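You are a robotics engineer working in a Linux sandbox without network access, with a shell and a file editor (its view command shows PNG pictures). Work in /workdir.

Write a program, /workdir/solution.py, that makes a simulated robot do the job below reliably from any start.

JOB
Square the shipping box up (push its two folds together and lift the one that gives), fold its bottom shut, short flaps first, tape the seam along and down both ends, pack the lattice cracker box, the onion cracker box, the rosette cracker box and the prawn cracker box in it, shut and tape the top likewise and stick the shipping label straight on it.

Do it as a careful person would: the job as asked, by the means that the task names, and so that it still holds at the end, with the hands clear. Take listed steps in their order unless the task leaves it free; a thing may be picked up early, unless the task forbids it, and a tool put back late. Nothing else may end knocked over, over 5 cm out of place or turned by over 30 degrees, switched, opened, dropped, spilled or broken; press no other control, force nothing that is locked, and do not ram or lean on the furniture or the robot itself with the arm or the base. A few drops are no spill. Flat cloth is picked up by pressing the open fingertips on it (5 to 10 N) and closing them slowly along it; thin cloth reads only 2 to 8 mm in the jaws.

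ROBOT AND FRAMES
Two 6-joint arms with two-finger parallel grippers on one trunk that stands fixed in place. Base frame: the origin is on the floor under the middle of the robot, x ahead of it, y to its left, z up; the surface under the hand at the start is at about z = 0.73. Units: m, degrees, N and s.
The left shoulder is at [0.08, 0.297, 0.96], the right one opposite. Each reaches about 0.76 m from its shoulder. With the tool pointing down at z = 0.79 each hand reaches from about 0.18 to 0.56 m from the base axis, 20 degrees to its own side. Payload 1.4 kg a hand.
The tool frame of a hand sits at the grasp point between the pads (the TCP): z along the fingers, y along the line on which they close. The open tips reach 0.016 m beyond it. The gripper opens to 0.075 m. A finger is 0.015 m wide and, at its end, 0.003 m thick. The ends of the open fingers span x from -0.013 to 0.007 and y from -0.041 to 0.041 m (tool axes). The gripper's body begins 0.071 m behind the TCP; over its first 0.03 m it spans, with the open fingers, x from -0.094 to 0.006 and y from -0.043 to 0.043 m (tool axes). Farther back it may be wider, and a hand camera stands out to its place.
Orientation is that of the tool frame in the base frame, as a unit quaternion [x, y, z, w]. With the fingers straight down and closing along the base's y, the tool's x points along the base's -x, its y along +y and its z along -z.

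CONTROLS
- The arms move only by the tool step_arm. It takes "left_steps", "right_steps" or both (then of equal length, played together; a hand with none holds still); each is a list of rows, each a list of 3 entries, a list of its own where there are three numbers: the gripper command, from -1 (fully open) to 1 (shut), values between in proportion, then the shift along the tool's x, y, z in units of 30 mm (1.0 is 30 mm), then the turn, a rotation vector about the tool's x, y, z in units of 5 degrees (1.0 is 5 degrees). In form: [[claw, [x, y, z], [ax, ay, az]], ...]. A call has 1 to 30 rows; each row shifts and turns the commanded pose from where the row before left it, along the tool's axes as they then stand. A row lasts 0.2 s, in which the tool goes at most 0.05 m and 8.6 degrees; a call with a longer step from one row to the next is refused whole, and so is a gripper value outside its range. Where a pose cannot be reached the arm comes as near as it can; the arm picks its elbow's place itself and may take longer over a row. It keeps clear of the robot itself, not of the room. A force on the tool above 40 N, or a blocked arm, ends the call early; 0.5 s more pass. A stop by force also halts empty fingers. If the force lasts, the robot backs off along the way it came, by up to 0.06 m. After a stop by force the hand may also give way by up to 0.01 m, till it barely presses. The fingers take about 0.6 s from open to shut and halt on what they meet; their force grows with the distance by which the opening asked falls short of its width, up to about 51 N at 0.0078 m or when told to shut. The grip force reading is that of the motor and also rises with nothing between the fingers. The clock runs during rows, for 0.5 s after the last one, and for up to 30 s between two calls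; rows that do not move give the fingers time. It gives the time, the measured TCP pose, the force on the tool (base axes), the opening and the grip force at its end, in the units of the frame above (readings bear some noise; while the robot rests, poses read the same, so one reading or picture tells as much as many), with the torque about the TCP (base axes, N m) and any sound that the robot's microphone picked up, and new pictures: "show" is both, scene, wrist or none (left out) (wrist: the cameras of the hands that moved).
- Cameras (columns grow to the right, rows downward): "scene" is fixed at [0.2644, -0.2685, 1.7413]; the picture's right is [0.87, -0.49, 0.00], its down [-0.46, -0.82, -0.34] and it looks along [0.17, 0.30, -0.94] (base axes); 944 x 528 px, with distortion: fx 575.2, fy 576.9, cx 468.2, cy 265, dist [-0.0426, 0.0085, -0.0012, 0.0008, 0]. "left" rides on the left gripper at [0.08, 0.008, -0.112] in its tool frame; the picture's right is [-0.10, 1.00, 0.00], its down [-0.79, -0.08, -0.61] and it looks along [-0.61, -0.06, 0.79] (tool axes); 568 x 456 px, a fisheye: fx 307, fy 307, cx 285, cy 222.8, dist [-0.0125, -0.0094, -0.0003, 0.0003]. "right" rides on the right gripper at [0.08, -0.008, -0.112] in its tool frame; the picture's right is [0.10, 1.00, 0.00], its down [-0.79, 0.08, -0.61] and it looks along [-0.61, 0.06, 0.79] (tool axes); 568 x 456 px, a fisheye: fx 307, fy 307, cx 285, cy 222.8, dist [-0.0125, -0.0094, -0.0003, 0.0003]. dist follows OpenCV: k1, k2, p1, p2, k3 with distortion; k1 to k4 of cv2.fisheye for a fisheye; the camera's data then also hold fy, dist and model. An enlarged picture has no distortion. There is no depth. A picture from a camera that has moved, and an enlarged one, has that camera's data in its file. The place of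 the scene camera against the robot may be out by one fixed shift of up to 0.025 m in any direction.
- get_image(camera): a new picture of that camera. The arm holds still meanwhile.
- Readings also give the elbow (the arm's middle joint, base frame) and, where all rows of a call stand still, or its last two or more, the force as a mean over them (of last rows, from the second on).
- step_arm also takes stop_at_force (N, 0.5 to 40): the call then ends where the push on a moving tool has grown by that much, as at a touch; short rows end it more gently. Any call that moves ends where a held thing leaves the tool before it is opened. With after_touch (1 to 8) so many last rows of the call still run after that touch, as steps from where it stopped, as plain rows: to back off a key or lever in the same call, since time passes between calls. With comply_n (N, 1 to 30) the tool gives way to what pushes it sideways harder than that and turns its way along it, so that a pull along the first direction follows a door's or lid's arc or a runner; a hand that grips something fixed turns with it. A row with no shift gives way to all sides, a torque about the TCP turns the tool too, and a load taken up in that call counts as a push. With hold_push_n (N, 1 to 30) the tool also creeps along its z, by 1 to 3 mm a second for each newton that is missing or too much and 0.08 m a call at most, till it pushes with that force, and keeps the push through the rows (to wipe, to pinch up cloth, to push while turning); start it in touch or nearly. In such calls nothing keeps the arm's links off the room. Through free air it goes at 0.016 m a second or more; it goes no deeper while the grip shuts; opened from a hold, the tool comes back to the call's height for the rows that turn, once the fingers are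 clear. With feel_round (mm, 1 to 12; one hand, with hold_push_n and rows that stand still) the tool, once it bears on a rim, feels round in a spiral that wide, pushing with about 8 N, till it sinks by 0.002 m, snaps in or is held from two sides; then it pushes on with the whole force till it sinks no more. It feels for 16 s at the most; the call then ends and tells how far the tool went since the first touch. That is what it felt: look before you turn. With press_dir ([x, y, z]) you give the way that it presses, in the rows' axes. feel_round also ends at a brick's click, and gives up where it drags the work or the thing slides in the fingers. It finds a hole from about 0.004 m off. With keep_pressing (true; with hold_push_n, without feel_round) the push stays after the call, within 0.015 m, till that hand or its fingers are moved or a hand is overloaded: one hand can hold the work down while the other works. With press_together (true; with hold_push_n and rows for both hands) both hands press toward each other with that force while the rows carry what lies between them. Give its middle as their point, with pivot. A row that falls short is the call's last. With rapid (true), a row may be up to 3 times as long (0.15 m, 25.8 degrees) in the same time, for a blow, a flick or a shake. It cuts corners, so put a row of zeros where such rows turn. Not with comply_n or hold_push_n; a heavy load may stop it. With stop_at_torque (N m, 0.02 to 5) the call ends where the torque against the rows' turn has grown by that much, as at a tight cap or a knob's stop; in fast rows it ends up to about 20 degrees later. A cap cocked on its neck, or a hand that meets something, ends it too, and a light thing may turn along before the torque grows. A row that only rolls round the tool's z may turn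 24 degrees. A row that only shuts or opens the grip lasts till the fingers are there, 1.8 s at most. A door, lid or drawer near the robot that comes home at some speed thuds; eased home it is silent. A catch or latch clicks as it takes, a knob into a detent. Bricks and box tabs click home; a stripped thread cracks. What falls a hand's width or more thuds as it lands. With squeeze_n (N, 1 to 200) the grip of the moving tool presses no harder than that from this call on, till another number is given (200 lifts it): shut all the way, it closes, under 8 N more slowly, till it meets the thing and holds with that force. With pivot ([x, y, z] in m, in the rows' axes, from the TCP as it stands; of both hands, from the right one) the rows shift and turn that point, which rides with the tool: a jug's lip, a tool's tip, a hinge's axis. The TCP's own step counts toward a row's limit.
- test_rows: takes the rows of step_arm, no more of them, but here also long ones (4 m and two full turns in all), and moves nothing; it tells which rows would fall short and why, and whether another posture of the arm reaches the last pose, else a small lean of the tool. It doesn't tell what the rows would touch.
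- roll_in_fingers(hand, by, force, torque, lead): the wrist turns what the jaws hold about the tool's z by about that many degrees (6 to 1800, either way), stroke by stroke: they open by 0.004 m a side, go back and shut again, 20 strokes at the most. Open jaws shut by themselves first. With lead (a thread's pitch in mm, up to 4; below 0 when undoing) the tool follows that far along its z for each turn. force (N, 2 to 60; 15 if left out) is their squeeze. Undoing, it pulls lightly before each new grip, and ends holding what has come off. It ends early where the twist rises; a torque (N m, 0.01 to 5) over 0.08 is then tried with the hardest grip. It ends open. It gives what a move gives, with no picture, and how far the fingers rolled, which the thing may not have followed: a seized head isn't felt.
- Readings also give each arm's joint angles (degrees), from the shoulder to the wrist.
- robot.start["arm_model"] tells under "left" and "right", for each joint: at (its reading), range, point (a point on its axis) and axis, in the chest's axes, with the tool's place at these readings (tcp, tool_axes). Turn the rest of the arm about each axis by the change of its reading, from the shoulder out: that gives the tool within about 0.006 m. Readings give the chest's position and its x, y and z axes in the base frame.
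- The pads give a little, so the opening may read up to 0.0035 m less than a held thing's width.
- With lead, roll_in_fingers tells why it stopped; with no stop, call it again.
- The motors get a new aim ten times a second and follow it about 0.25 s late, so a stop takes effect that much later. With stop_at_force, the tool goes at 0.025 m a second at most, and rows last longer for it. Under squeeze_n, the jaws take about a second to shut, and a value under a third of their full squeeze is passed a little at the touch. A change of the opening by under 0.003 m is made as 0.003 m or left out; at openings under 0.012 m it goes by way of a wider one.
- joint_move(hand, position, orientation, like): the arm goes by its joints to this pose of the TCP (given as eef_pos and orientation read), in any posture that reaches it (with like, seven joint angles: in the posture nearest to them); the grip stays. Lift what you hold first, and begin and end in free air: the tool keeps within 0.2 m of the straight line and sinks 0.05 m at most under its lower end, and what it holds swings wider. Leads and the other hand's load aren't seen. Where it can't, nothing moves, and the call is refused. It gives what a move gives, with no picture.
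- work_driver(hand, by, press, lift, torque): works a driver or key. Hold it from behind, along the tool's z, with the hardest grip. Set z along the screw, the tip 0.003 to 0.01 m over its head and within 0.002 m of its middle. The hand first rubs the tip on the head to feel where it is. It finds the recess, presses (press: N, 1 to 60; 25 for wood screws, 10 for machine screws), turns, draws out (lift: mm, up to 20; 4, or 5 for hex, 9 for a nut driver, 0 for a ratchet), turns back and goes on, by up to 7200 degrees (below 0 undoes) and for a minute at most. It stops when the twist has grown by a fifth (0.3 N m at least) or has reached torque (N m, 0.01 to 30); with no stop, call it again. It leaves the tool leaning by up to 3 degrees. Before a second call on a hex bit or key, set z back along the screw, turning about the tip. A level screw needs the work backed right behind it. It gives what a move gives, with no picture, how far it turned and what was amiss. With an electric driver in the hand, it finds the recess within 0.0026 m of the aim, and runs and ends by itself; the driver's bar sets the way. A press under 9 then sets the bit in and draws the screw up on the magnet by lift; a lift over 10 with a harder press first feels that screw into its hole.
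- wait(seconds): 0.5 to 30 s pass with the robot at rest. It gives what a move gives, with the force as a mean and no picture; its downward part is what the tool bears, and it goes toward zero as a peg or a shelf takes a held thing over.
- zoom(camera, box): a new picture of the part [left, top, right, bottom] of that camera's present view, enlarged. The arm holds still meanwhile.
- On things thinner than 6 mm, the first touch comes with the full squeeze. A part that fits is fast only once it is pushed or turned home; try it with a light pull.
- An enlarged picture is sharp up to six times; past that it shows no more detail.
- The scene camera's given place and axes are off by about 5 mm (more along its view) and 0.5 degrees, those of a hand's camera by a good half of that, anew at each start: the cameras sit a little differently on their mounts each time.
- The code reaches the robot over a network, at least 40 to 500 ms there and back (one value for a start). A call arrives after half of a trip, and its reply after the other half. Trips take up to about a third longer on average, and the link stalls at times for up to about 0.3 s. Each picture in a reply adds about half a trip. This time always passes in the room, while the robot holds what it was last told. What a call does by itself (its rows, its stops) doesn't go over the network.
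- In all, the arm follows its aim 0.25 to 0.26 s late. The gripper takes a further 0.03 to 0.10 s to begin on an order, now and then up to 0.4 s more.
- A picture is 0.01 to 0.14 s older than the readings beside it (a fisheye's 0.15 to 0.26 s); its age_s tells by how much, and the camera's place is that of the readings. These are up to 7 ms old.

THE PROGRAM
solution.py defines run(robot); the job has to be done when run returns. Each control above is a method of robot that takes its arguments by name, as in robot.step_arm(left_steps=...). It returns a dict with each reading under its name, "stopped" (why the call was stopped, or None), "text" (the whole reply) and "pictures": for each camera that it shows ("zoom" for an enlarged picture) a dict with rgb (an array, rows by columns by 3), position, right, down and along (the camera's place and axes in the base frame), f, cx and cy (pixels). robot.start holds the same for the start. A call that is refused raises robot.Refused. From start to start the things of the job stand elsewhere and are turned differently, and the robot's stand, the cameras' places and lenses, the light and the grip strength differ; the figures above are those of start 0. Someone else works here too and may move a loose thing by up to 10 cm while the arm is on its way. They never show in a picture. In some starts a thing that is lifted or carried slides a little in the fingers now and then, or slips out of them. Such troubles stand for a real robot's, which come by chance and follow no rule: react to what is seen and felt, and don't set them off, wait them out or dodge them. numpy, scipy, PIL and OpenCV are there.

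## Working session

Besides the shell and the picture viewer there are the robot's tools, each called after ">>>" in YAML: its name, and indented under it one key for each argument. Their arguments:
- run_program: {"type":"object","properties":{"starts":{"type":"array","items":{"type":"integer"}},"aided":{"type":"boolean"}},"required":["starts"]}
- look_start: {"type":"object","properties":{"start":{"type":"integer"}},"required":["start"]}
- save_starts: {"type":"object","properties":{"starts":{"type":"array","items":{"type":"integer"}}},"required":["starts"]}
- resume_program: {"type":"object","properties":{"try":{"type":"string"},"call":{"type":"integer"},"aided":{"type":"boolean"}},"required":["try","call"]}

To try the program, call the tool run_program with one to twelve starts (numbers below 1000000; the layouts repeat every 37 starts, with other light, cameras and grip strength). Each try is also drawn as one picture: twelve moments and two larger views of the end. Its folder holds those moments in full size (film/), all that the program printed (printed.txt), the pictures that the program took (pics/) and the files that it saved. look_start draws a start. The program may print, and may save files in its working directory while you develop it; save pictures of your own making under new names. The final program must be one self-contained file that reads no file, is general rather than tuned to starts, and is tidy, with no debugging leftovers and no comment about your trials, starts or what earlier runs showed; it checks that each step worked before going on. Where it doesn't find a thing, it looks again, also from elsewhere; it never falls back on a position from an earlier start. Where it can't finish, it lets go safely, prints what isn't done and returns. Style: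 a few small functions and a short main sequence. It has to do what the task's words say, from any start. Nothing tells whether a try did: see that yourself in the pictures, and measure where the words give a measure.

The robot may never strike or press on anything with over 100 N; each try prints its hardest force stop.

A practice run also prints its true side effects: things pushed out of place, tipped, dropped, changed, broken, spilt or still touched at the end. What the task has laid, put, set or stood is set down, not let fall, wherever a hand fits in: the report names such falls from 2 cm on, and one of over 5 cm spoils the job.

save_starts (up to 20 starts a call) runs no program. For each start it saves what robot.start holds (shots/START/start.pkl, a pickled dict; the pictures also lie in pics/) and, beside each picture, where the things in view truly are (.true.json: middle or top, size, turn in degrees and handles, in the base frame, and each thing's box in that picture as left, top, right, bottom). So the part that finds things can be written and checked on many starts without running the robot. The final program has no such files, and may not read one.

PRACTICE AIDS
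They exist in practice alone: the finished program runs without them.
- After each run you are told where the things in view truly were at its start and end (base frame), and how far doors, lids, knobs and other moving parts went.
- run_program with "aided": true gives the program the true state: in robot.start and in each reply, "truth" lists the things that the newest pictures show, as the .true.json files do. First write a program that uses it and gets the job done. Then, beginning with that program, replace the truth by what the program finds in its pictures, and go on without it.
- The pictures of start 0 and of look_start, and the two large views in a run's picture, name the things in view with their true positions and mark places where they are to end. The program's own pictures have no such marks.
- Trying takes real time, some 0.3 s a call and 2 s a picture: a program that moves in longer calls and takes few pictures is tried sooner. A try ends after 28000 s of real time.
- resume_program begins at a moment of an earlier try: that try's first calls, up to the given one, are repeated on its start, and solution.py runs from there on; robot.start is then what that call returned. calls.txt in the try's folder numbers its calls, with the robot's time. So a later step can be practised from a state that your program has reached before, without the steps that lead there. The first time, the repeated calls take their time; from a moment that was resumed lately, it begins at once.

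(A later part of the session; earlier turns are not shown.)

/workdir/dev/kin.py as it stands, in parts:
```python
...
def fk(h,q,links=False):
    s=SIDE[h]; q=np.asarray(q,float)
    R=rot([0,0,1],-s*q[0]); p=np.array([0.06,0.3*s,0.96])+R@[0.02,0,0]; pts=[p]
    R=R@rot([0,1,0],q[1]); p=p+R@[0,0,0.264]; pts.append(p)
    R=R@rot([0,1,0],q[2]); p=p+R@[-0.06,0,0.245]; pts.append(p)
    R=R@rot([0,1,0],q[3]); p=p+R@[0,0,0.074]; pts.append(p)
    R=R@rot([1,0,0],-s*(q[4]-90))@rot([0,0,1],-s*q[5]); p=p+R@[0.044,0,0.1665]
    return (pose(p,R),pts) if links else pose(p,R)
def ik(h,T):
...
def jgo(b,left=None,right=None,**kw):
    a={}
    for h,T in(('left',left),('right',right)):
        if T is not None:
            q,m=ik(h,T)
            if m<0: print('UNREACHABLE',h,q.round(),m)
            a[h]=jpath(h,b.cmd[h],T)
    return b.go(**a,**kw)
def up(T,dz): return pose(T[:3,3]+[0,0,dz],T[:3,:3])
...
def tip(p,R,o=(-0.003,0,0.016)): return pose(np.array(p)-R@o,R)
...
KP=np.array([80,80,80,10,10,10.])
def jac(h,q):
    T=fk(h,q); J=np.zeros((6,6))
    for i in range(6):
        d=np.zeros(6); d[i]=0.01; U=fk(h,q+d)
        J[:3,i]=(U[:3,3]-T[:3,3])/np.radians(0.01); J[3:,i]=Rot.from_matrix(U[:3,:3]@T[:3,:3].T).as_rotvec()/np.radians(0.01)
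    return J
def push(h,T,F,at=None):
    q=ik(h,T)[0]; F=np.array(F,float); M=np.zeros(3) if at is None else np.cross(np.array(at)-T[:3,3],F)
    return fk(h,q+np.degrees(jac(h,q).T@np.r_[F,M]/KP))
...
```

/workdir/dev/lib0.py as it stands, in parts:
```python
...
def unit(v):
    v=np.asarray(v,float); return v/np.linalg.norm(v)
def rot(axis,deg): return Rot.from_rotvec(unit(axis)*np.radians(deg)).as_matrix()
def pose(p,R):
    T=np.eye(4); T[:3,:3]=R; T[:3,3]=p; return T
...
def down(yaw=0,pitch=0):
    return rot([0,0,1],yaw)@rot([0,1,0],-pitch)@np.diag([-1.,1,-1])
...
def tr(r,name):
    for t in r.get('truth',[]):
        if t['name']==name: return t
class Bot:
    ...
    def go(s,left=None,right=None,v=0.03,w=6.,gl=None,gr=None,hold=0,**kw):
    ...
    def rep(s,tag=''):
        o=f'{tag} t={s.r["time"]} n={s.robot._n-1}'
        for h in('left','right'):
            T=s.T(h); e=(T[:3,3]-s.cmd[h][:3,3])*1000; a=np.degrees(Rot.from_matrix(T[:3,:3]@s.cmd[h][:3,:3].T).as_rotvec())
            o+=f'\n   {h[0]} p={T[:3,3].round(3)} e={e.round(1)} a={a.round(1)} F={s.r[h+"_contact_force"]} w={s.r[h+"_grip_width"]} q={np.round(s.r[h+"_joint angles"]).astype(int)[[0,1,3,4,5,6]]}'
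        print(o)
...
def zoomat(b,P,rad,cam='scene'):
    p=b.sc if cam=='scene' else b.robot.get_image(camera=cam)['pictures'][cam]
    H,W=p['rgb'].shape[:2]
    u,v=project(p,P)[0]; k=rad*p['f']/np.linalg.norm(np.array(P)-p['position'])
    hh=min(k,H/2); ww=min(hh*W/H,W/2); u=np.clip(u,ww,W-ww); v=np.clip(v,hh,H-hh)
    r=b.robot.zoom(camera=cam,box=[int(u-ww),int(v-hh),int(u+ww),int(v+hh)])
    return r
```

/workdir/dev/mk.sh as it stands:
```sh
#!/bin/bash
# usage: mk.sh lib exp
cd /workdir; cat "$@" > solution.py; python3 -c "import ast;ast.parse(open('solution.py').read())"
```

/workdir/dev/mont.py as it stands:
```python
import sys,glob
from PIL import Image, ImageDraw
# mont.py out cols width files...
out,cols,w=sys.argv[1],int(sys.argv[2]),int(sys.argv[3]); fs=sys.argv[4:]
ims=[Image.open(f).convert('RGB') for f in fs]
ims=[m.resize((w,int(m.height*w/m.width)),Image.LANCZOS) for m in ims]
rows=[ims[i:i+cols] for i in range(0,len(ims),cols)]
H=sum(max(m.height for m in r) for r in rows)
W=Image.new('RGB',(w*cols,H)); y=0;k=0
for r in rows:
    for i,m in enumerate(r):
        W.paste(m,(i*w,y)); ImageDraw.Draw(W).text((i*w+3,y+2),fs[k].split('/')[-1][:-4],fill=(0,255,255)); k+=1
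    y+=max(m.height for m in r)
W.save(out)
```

View /workdir/pics/a.png

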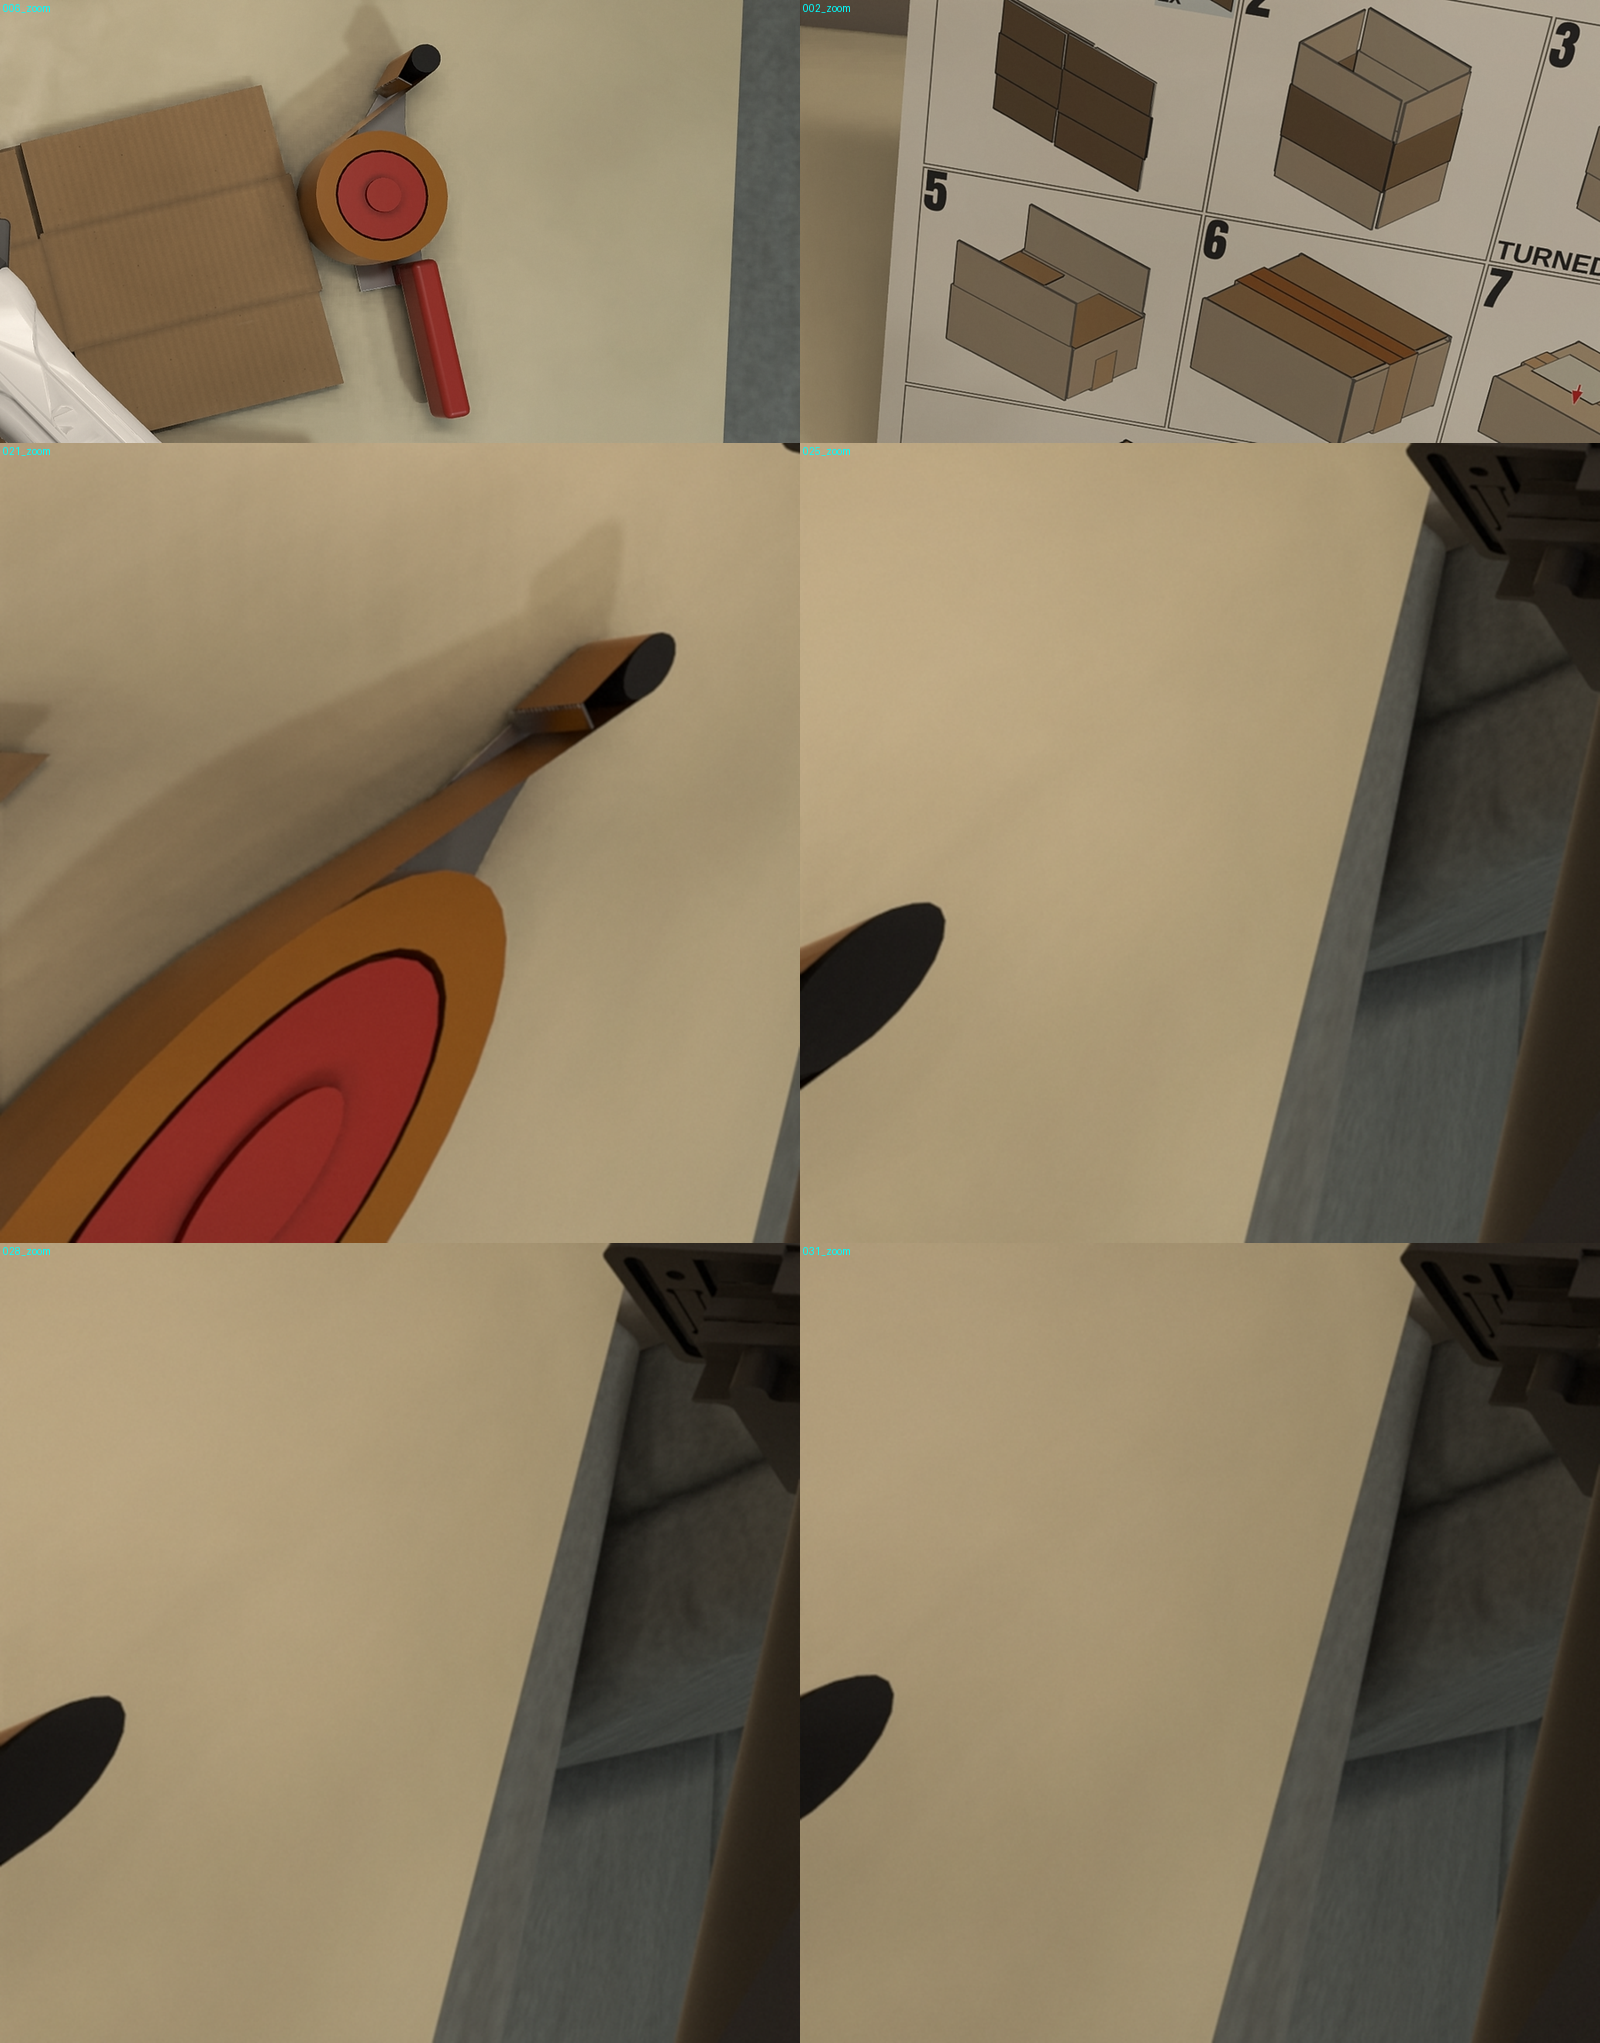

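View /workdir/pics/b.png

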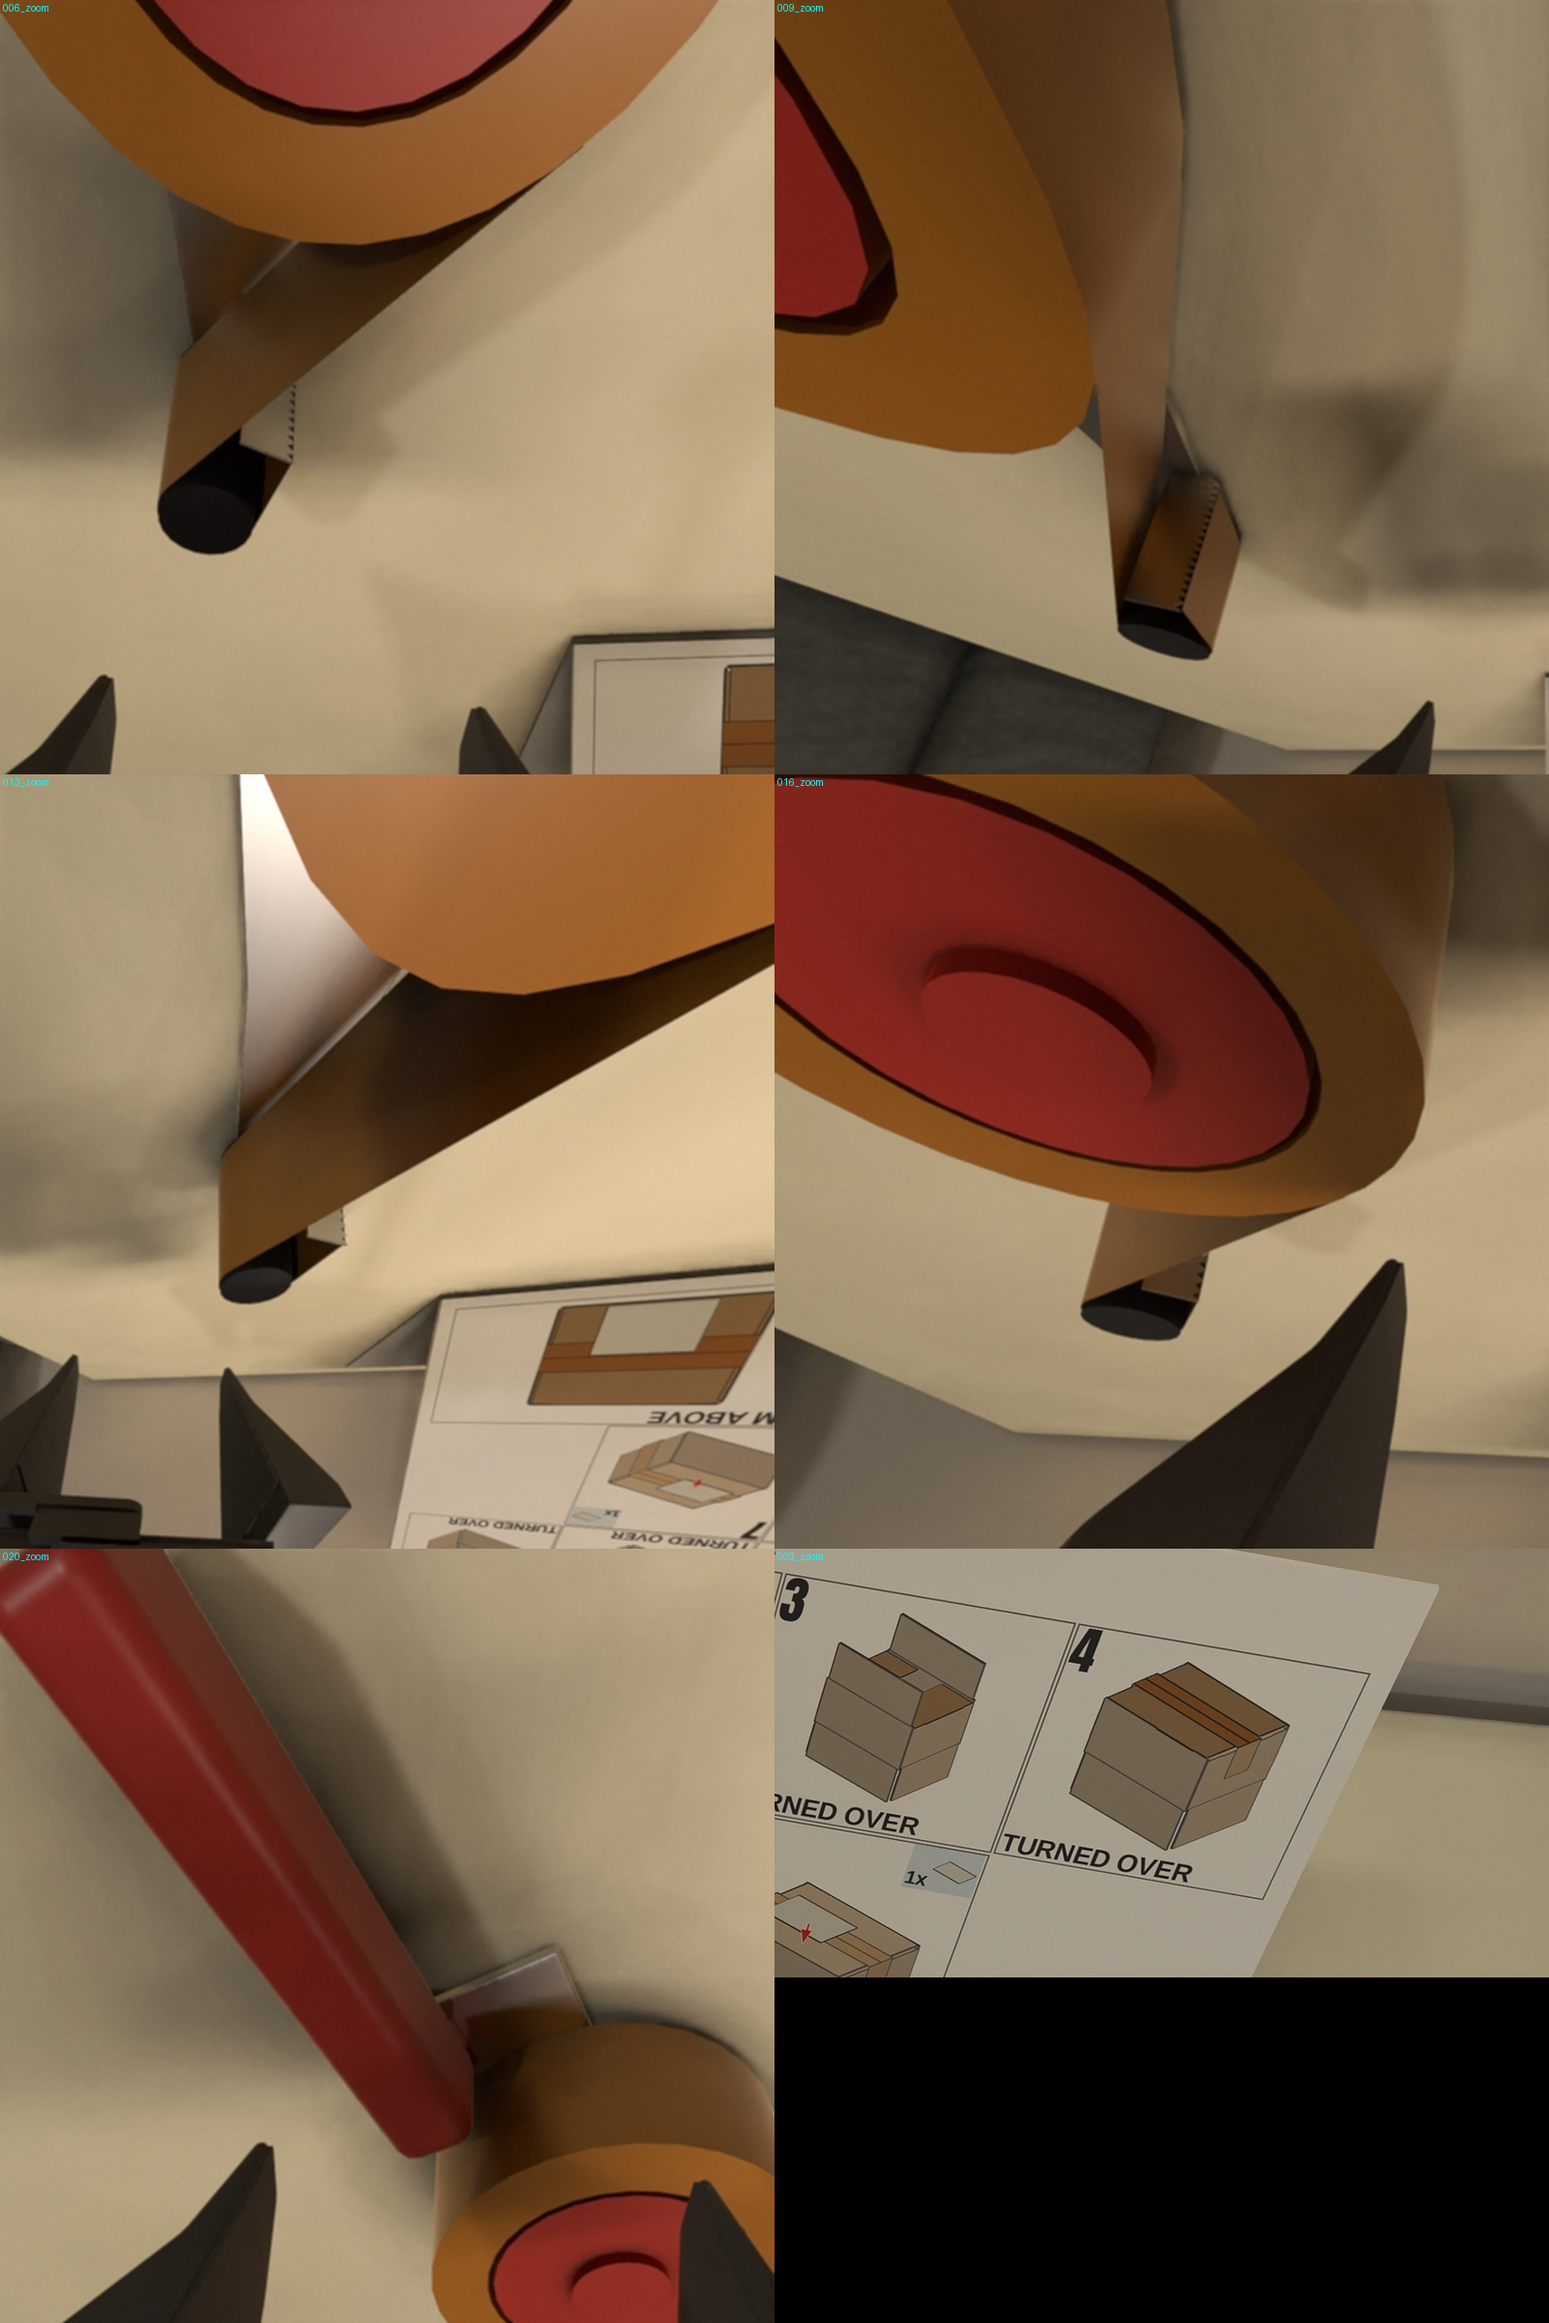

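```bash
cd /workdir
cat > dev/gun.py <<'E'
ROLLER=np.array([0.229,-0.036,0.0])
def gunframe(r):
    t=tr(r,'red tape gun'); R=rot([0,0,1],t['yaw'])
    return pose(np.r_[t['centre'][:2],0.759]+R@[-0.0934,-0.017,0],R)
def gunat(P,d,beta):
    """gun pose with roller centre at P, travelling along d, handle leading by beta"""
    d=unit(d); Z=np.array([0,0,1.]); c,s=np.cos(np.radians(beta)),np.sin(np.radians(beta))
    g=-Z*c-d*s; n=-d*c+Z*s; R=np.array([g,n,np.cross(g,n)]).T
    return pose(np.array(P)-R@ROLLER,R)
def hd(a): return np.array([np.cos(np.radians(a)),np.sin(np.radians(a)),0])
E
cat > /tmp/t.py <<'E'
import os; os.chdir('/tmp')
exec(open('/workdir/dev/lib0.py').read()); exec(open('/workdir/dev/kin.py').read()); exec(open('/workdir/dev/gun.py').read())
print=builtins.print
H=pose([0.04,0,-0.005],down(0,30))
for head in (180,210,240,270,150):
  for beta in (60,40,20,0,-20,-40,-60):
    o=f'{head} {beta}: '
    for s in (-0.08,0.08):
        T=gunat(np.array([0.42,-0.15,0.75])+s*hd(head),hd(head),beta)@H
        q,m=ik('right',T); o+=f' {q.round().astype(int)} {m:.0f} |'
    print(o)
E
python3 /tmp/t.py
```

```text
180 60:  [ -3  31 154 -63  28  87] 21 | [  -7   77  189 -139   24   82] -51 |
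180 40:  [ -2  21 134 -12  29  87] 27 | [ -4 -11 169 -12  28  83] 6 |
180 20:  [ -2  31 104  27  29  87] 27 | [ -3   2 144  18  29  85] 27 |
180 0:  [-1 54 63 65 30 87] 23 | [ -2  21 118  44  30  86] 28 |
180 -20:  [ -1  83  14 105  30  88] -55 | [-2 44 89 69 31 87] 19 |
180 -40:  [ -1  90  14 118  31  88] -129 | [-1 71 52 99 31 88] -11 |
180 -60:  [ -1  97  14 130  31  89] -194 | [ -1  99  14 128  31  89] -44 |
210 60:  [ -7  48 101  66  18  -9] 16 | [-30  42 125  78  36 -43] 10 |
210 40:  [-2 47 85 73 25 19] 15 | [-19  32 118  79  36  -9] 9 |
210 20:  [ 3 62 49 95 32 37] -7 | [ -9  35 101  85  39  19] 3 |
210 0:  [  7  81  14 119  37  50] -61 | [-2 49 77 96 43 39] -8 |
210 -20:  [ 10  86  14 125  41  61] -134 | [  3  75  33 121  46  54] -33 |
210 -40:  [ 12  91  14 132  44  70] -204 | [  6  92  14 134  48  66] -61 |
210 -60:  [ 13  97  14 138  46  78] -266 | [  8  99  14 138  50  76] -109 |
240 60:  [ -3  78  46 123  39 -45] -35 | [-24  67  71 115  58 -54] -27 |
240 40:  [  4  86  14 135  41 -16] -47 | [-15  60  68 115  58 -29] -27 |
240 20:  [ 11  83  14 133  46   8] -56 | [ -5  63  54 120  59  -4] -32 |
240 0:  [ 17  83  14 133  51  28] -107 | [  4  83  14 139  61  18] -51 |
240 -20:  [ 22  87  14 135  55  45] -166 | [ 11  86  14 138  64  38] -59 |
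240 -40:  [ 25  92  14 138  58  59] -226 | [ 16  92  14 139  67  54] -101 |
240 -60:  [ 27  98  14 142  61  72] -279 | [ 19  99  14 142  69  69] -143 |
270 60:  [  5  94  14 145  60 -55] -63 | [-12  94  14 147  76 -60] -73 |
270 40:  [ 12  88  14 143  61 -31] -67 | [ -6  88  14 145  77 -38] -61 |
270 20:  [ 19  84  14 140  63  -7] -84 | [  3  84  14 143  78 -16] -58 |
270 0:  [ 27  84  14 139  67  14] -113 | [ 11  84  14 142  80   6] -67 |
270 -20:  [ 33  87  14 139  70  34] -151 | [ 19  87  14 141  83  27] -84 |
270 -40:  [ 38  92  14 141  74  51] -194 | [ 25  92  14 141  85  46] -109 |
270 -60:  [ 41  98  14 143  76  67] -235 | [ 29  99  14 142  87  64] -139 |
150 60:  [  18   40  168 -103   75  113] -15 | [  71   50  178 -120  126  127] -32 |
150 40:  [  7  13 158 -55  61 122] -4 | [ 47  -1 179 -65  97 139] -21 |
150 20:  [ -1  14 138 -22  47 128] -10 | [ 23 -12 167 -35  68 145] -27 |
150 0:  [ -7  27 114   6  37 130] -12 | [  8   1 152 -19  47 147] -29 |
150 -20:  [-11  46  84  35  29 129] -11 | [ -1  19 133  -2  33 147] -29 |
150 -40:  [-13  78  34  77  23 125] -7 | [ -6  39 113  20  23 143] -25 |
150 -60:  [-15  96  14 107  18 115] -72 | [ -9  62  87  50  15 134] -16 |
```

```bash
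cd /workdir; cat > dev/e9.py <<'E'
def others(r):
    known=('shipping box','cracker','label','leaflet','card')
    return [t for t in r.get('truth',[]) if not any(k in t['name'] for k in known)]
def run(robot):
    b=Bot(robot)
    jgo(b,right=pose([0.28,-0.42,0.95],down(0,20)),left=pose([0.36,0.1,0.9],down(-20,20)),show='both')
    G=gunframe(b.r); print(others(b.r))
    H=pose([0.04,0,-0.004],down(0,30))
    T=G@H
    b.go(right=[up(T,0.08),up(T,0.006)],v=0.02,show='wrist'); b.rep('at')
    b.go(gr=1,hold=4); b.rep('grip'); print(b.r['right_finger_force'])
    b.go(right=up(T,0.12),v=0.015,show='both'); b.rep('lift'); print(others(b.r)); print(b.r['right_ft_torque'])
    b.go(left=[pose([0.40,0.03,0.8],down(-20,20))],gl=1)
    b.go(left=push('left',tip([0.40,0.03,0.738],down(-20,20)),[0,0,-10]),v=0.015)
    d=hd(180)
    T=gunat([0.5,-0.2,0.85],d,30)@H
    jgo(b,right=T,show='both'); b.rep('over'); print(others(b.r))
    for z in(0.79,0.77,0.755,0.74,0.725):
        b.go(right=gunat([0.5,-0.2,z],d,30)@H,v=0.01); b.rep(z); print(others(b.r))
    for x in (0.47,0.44,0.41,0.38):
        b.go(right=gunat([x,-0.2,0.725],d,30)@H,v=0.01); b.rep(x); print(others(b.r))
    zoomat(b,[0.44,-0.2,0.75],0.15); robot.get_image(camera='left'); robot.get_image(camera='right')
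E
dev/mk.sh dev/lib0.py dev/kin.py dev/gun.py dev/e9.py
```

```text
(no output)
```

>>> run_program:
  starts: [0]
  aided: true

```text
start 0: the program ran to its end; ended at 34 s after 20 calls; force stops 0; side effects: order carton left is still touched; order gun is still touched; picture: runs/013_start0/film.png
truly, at the start (base frame, m): shipping box middle [0.4, -0.038, 0.732], turned -90.0 degrees; lattice cracker box middle [0.329, 0.128, 0.749], turned 60.0 degrees; shipping box inside top [0.355, -0.038, 0.813], turned -90.0 degrees; onion cracker box middle [0.285, 0.36, 0.749], turned -170.0 degrees; rosette cracker box middle [0.394, 0.35, 0.749], turned -1.0 degrees; prawn cracker box middle [0.42, 0.261, 0.749], turned 22.0 degrees; shipping label middle [0.525, 0.212, 0.805], turned -90.0 degrees; shipping box left bottom flap middle [0.313, -0.008, 0.738], turned to 0.0 degrees (shut 90.0, open 0.0); shipping box front bottom flap middle [0.309, -0.038, 0.732], turned to 0.0 degrees (shut 90.0, open 0.0); shipping box left wall middle [0.4, -0.008, 0.738], turned to 2.0 degrees (shut 90.0, open 0.0); shipping box back bottom flap middle [0.309, -0.198, 0.741], turned to 0.0 degrees (shut 90.0, open 0.0); shipping box left top flap middle [0.487, -0.008, 0.738], turned to 0.0 degrees (shut 90.0, open 0.0); shipping box back wall middle [0.4, -0.198, 0.741], turned to 178.0 degrees (shut 90.0, open 0.0); shipping box front top flap middle [0.491, -0.038, 0.732], turned to 0.0 degrees (shut 90.0, open 0.0); shipping box back top flap middle [0.491, -0.198, 0.741], turned to 0.0 degrees (shut 90.0, open 0.0); label feeder middle [0.551, 0.212, 0.767], turned -90.0 degrees
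truly, at the end (base frame, m): shipping box middle [0.4, -0.038, 0.732], turned -90.0 degrees; lattice cracker box middle [0.329, 0.128, 0.749], turned 60.0 degrees; shipping box inside top [0.356, -0.038, 0.813], turned -90.0 degrees; onion cracker box middle [0.285, 0.36, 0.749], turned -170.0 degrees; rosette cracker box middle [0.394, 0.35, 0.749], turned -1.0 degrees; prawn cracker box middle [0.42, 0.261, 0.749], turned 22.0 degrees; shipping label middle [0.525, 0.212, 0.805], turned -90.0 degrees; shipping box left wall middle [0.4, -0.008, 0.738], turned to 2.0 degrees (shut 90.0, open 0.0); red tape gun middle [0.371, -0.185, 0.896], turned 8.0 degrees; shipping box left bottom flap middle [0.313, -0.008, 0.738], turned to 0.0 degrees (shut 90.0, open 0.0); shipping box front bottom flap middle [0.309, -0.038, 0.732], turned to 0.1 degrees (shut 90.0, open 0.0); shipping box left top flap middle [0.488, -0.008, 0.738], turned to 0.0 degrees (shut 90.0, open 0.0); shipping box front top flap middle [0.492, -0.038, 0.732], turned to 0.0 degrees (shut 90.0, open 0.0); shipping box back bottom flap middle [0.309, -0.198, 0.741], turned to 0.0 degrees (shut 90.0, open 0.0); shipping box back wall middle [0.4, -0.198, 0.741], turned to 178.0 degrees (shut 90.0, open 0.0); label feeder middle [0.551, 0.212, 0.767], turned -90.0 degrees
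truly, parts that move: shipping box left bottom flap turns from 90 (shut) to 0 (open) degrees: 0 at the start, 0 to 0 on the way, 0 at the end; shipping box front bottom flap turns from 90 (shut) to 0 (open) degrees: 0 at the start, 0 to 0.1 on the way, 0.1 at the end; shipping box left wall turns from 90 (shut) to 0 (open) degrees: 2 at the start, 2 to 2 on the way, 2 at the end; shipping box back bottom flap turns from 90 (shut) to 0 (open) degrees: 0 at the start, 0 to 0 on the way, 0 at the end; shipping box left top flap turns from 90 (shut) to 0 (open) degrees: 0 at the start, 0 to 0 on the way, 0 at the end; shipping box back wall turns from 90 (shut) to 0 (open) degrees: 178 at the start, 178 to 178 on the way, 178 at the end; shipping box front top flap turns from 90 (shut) to 0 (open) degrees: 0 at the start, 0 to 0 on the way, 0 at the end; shipping box back top flap turns from 90 (shut) to 0 (open) degrees: 0 at the start, 0 to 0.6 on the way, 0.5 at the end
```

```bash
cd /workdir; cut -c1-220 runs/013_start0/log.txt | grep -v "^   l"; ls runs/013_start0/pics | grep png; cd runs/013_start0/pics; python3 ../../../dev/mont.py /workdir/pics/a.png 2 640 $(ls *.png | tail -7 | grep -v xx | tail -6)
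```

```text
[{'name': 'red tape gun', 'centre': [0.419, -0.434, 0.759], 'size': [0.307, 0.125, 0.058], 'yaw': 10.0, 'tilt': 0, 'foot_top_z': [0.73, 0.788], 'handles': [[0.33, -0.467, 0.759]]}]
at t=7.7 n=3
   r p=[ 0.37  -0.461  0.765] e=[ 0.8 -1.   3.8] a=[-0.2 -0.2 -0.2] F=[-1.2, 0.6, 0.7] w=0.075 q=[-32  25 132   0  70 -38]
grip t=9.9 n=4
   r p=[ 0.37  -0.46   0.765] e=[ 0.5 -0.1  3.7] a=[-0.1 -0.3 -0.2] F=[0.3, 0.4, 3.4] w=0.0218 q=[-32  25 132   0  70 -38]
51.4
lift t=12.2 n=5
   r p=[ 0.351 -0.453  0.855] e=[-18.6   6.7 -19.7] a=[ 1.2  4.7 -0.4] F=[0.4, 0.0, -5.3] w=0.0218 q=[-32  10 124  28  72 -38]
[{'name': 'red tape gun', 'centre': [0.4, -0.431, 0.844], 'size': [0.307, 0.125, 0.058], 'yaw': 9.0, 'tilt': 5, 'foot_top_z': [0.8, 0.888], 'handles': [[0.31, -0.463, 0.851]]}]
[-0.13, 0.3, -0.01]
over t=21.4 n=8
   r p=[ 0.431 -0.202  1.008] e=[ -5.6  -5.5 -23.7] a=[-4.3  4.2 -1.4] F=[-1.0, 0.3, -5.1] w=0.0218 q=[-10  18 104  49  31  70]
[{'name': 'red tape gun', 'centre': [0.467, -0.197, 0.974], 'size': [0.307, 0.125, 0.058], 'yaw': -1.0, 'tilt': 90, 'foot_top_z': [0.809, 1.139], 'handles': [[0.408, -0.196, 1.048]]}]
0.79 t=23.5 n=9
   r p=[ 0.433 -0.201  0.952] e=[ -3.9  -5.  -19.3] a=[-4.2  4.1 -1.6] F=[0.0, -0.2, -4.0] w=0.0218 q=[-10  23 110  37  31  71]
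[{'name': 'red tape gun', 'centre': [0.469, -0.196, 0.919], 'size': [0.307, 0.125, 0.058], 'yaw': -1.0, 'tilt': 90, 'foot_top_z': [0.754, 1.084], 'handles': [[0.41, -0.195, 0.993]]}]
0.77 t=24.6 n=10
   r p=[ 0.434 -0.201  0.936] e=[ -2.5  -4.9 -15.9] a=[-3.9  3.3 -1.4] F=[0.2, -0.2, -2.2] w=0.0218 q=[-10  25 112  33  31  70]
[{'name': 'red tape gun', 'centre': [0.471, -0.196, 0.903], 'size': [0.307, 0.125, 0.058], 'yaw': 0.0, 'tilt': 90, 'foot_top_z': [0.738, 1.067], 'handles': [[0.411, -0.195, 0.977]]}]
0.755 t=25.7 n=11
   r p=[ 0.438 -0.201  0.932] e=[ 1.7 -5.  -4.2] a=[-2.6  1.1 -1. ] F=[-0.3, 0.0, -0.1] w=0.0218 q=[-10  26 112  29  29  70]
[{'name': 'red tape gun', 'centre': [0.476, -0.194, 0.902], 'size': [0.307, 0.125, 0.058], 'yaw': 2.0, 'tilt': 91, 'foot_top_z': [0.738, 1.066], 'handles': [[0.413, -0.196, 0.973]]}]
0.74 t=26.8 n=12
   r p=[ 0.441 -0.2    0.928] e=[ 4.7 -3.5  6.1] a=[-0.9 -1.6 -0.4] F=[-0.1, -0.1, 1.1] w=0.0218 q=[-10  28 113  25  27  70]
[{'name': 'red tape gun', 'centre': [0.48, -0.191, 0.9], 'size': [0.307, 0.125, 0.058], 'yaw': 5.0, 'tilt': 93, 'foot_top_z': [0.737, 1.064], 'handles': [[0.414, -0.196, 0.968]]}]
0.725 t=27.9 n=13
   r p=[ 0.444 -0.198  0.923] e=[ 7.1 -1.8 16.1] a=[ 0.8 -4.1  0.3] F=[-0.7, -0.2, 2.9] w=0.0218 q=[-10  30 114  21  25  70]
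[{'name': 'red tape gun', 'centre': [0.484, -0.189, 0.898], 'size': [0.307, 0.125, 0.058], 'yaw': 8.0, 'tilt': 95, 'foot_top_z': [0.736, 1.06], 'handles': [[0.415, -0.196, 0.963]]}]
0.47 t=29.1 n=14
   r p=[ 0.416 -0.196  0.919] e=[ 9.2  0.1 12.1] a=[ 1.  -6.6  1.2] F=[3.3, -0.9, 1.7] w=0.0218 q=[-11  26 121  17  24  67]
[{'name': 'red tape gun', 'centre': [0.458, -0.184, 0.896], 'size': [0.307, 0.125, 0.058], 'yaw': 9.0, 'tilt': 95, 'foot_top_z': [0.736, 1.056], 'handles': [[0.385, -0.193, 0.957]]}]
0.44 t=30.4 n=15
   r p=[ 0.387 -0.197  0.918] e=[10.1 -1.4 11.5] a=[ 1.2 -6.9  1.2] F=[2.4, -0.8, 2.8] w=0.0218 q=[-12  22 128  17  23  64]
[{'name': 'red tape gun', 'centre': [0.429, -0.185, 0.896], 'size': [0.307, 0.125, 0.058], 'yaw': 9.0, 'tilt': 95, 'foot_top_z': [0.737, 1.056], 'handles': [[0.356, -0.194, 0.956]]}]
0.41 t=31.7 n=16
   r p=[ 0.357 -0.198  0.919] e=[10.4 -1.6 12.6] a=[ 1.  -6.7  1.1] F=[1.8, 0.1, 2.2] w=0.0218 q=[-13  17 134  18  23  61]
[{'name': 'red tape gun', 'centre': [0.4, -0.186, 0.896], 'size': [0.307, 0.125, 0.058], 'yaw': 8.0, 'tilt': 94, 'foot_top_z': [0.737, 1.056], 'handles': [[0.327, -0.194, 0.957]]}]
0.38 t=33.0 n=17
   r p=[ 0.328 -0.197  0.918] e=[11.  -1.1 11.7] a=[ 1.3 -7.1  1.1] F=[1.9, -0.9, 2.0] w=0.0218 q=[-15  13 141  19  23  58]
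[{'name': 'red tape gun', 'centre': [0.371, -0.185, 0.896], 'size': [0.307, 0.125, 0.058], 'yaw': 8.0, 'tilt': 95, 'foot_top_z': [0.737, 1.055], 'handles': [[0.298, -0.194, 0.956]]}]
000_left.png
000_right.png
000_scene.png
001_scene.png
002_left.png
002_right.png
002_scene.png
003_right.png
006_right.png
006_scene.png
009_right.png
009_scene.png
021_zoom.png
022_left.png
023_right.png
```

View /workdir/pics/a.png

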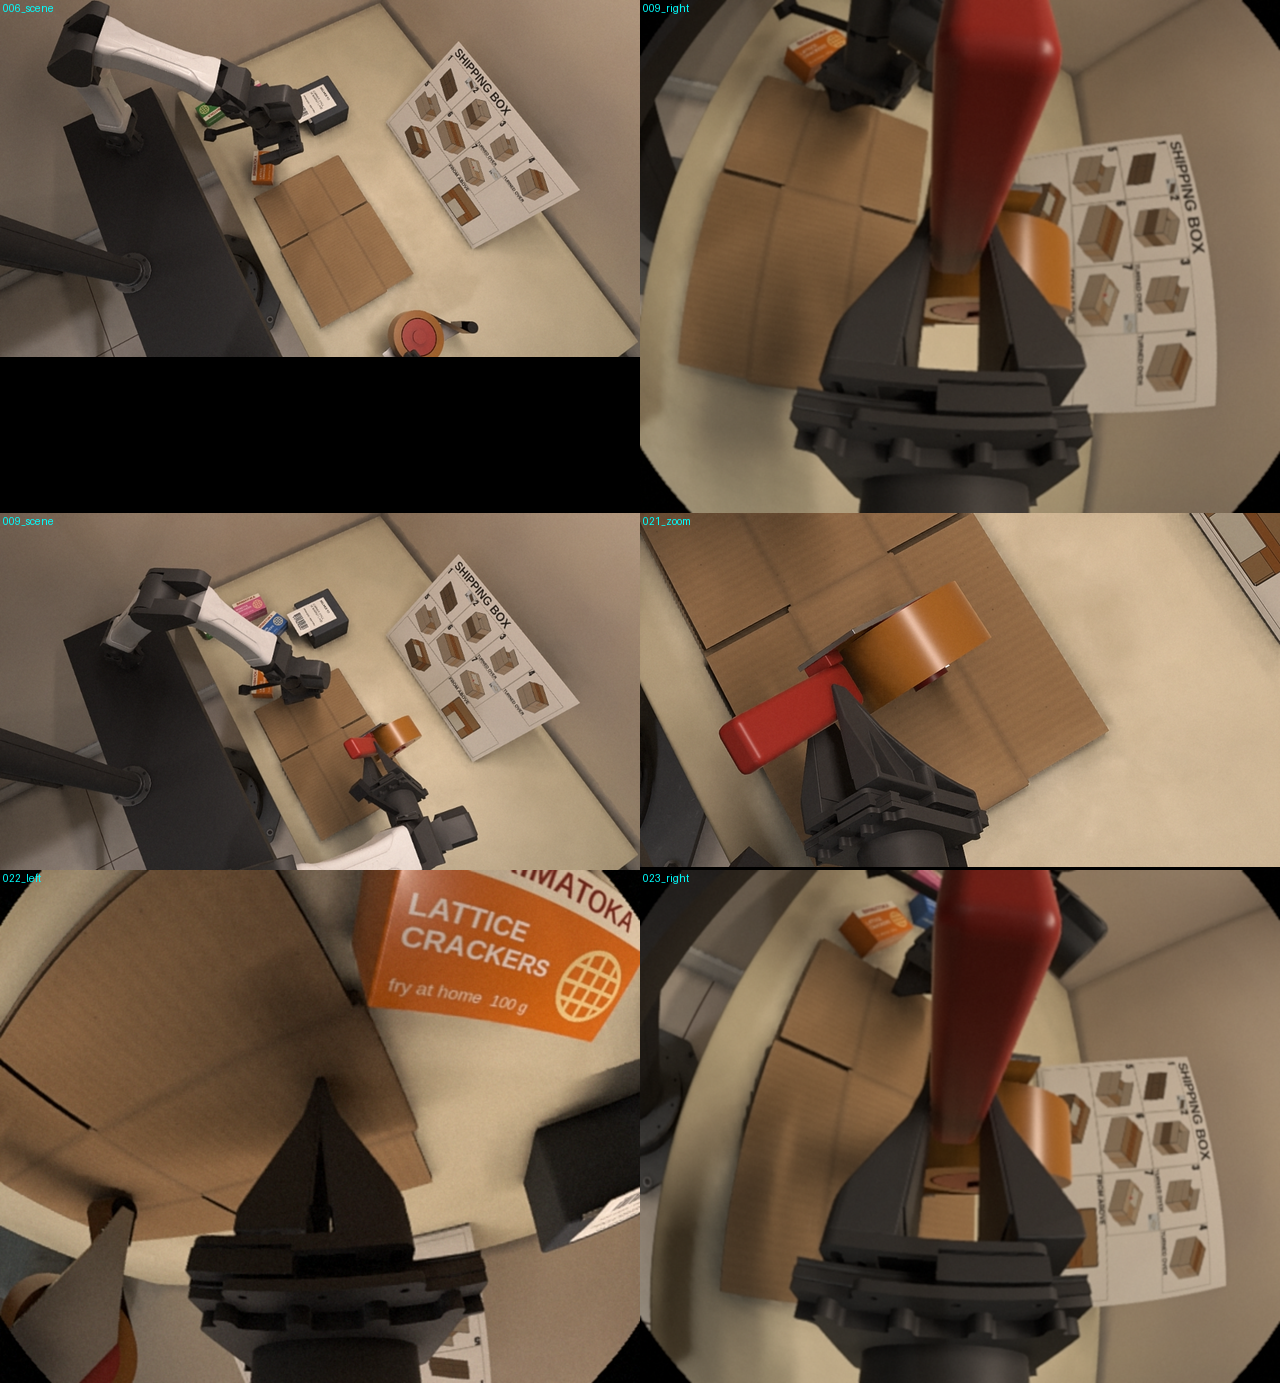

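```bash
cd /workdir; cat runs/013_start0/calls.txt | cut -c1-80 | tail -13; cat >> dev/gun.py <<'E'
COM=np.array([0.11,0.005,0.0])
def pushes(h,T,loads):
    q=ik(h,T)[0]; W=np.zeros(6)
    for F,at in loads: W+=np.r_[F,np.cross(np.array(at)-T[:3,3],F)]
    return fk(h,q+np.degrees(jac(h,q).T@W/KP))
def guncmd(G,H,F=(0,0,0)):
    return pushes('right',G@H,[([0,0,5.0],G[:3,:3]@COM+G[:3,3]),(np.array(F,float),G[:3,:3]@ROLLER+G[:3,3])])
def others(r):
    known=('shipping box','cracker','label','leaflet','card')
    return [{k:v for k,v in t.items() if k not in('size','box')} for t in r.get('truth',[]) if not any(k in t['name'] for k in known)]
def grep(b,H,tag):
    G=b.T('right')@np.linalg.inv(H); t=tr(b.r,'red tape gun')
    print(tag,'t',b.r['time'],'roller',(G[:3,:3]@ROLLER+G[:3,3]).round(3),'g',G[:3,0].round(2),'up',G[:3,2].round(2),'F',b.r['right_contact_force'],'w',b.r['right_grip_width'],t and (t['centre'],t['yaw'],t['tilt']),[o for o in others(b.r) if o['name']!='red tape gun'], b.r.get('sound',''))
E
cat > dev/e10.py <<'E'
def run(robot):
    b=Bot(robot,'013_start0'); H=pose([0.04,0,0.004],down(0,30)); d=hd(180)
    b.go(right=guncmd(gunat([0.42,-0.2,0.78],d,30),H),v=0.01); grep(b,H,'up')
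    for beta,f in ((30,16),(0,12),(-25,12),(-45,8)):
        x0=0.46 if beta>=0 else 0.34
        b.go(right=guncmd(gunat([x0,-0.2,0.78],d,beta),H),v=0.02); grep(b,H,f'beta {beta}')
        b.go(right=[guncmd(gunat([x0,-0.2,0.752],d,beta),H),guncmd(gunat([x0,-0.2,0.752],d,beta),H,[0,0,-f])],v=0.01,hold=4); grep(b,H,'press')
        b.go(right=guncmd(gunat([x0-0.05,-0.2,0.752],d,beta),H,[-2,0,-f]),v=0.01,show='scene'); grep(b,H,'roll')
        robot.zoom(camera='left',box=[0,200,284,456])
        b.go(right=guncmd(gunat([x0-0.05,-0.2,0.78],d,beta),H),v=0.01); grep(b,H,'up')
    print(b.r['text'])
E
dev/mk.sh dev/lib0.py dev/kin.py dev/gun.py dev/e10.py
```

```text
8 21.4 s step_arm
9 23.5 s step_arm
10 24.6 s step_arm
11 25.7 s step_arm
12 26.8 s step_arm
13 27.9 s step_arm
14 29.1 s step_arm
15 30.4 s step_arm
16 31.7 s step_arm
17 33.0 s step_arm
18 33.2 s zoom
19 33.5 s get_image
20 33.7 s get_image
```

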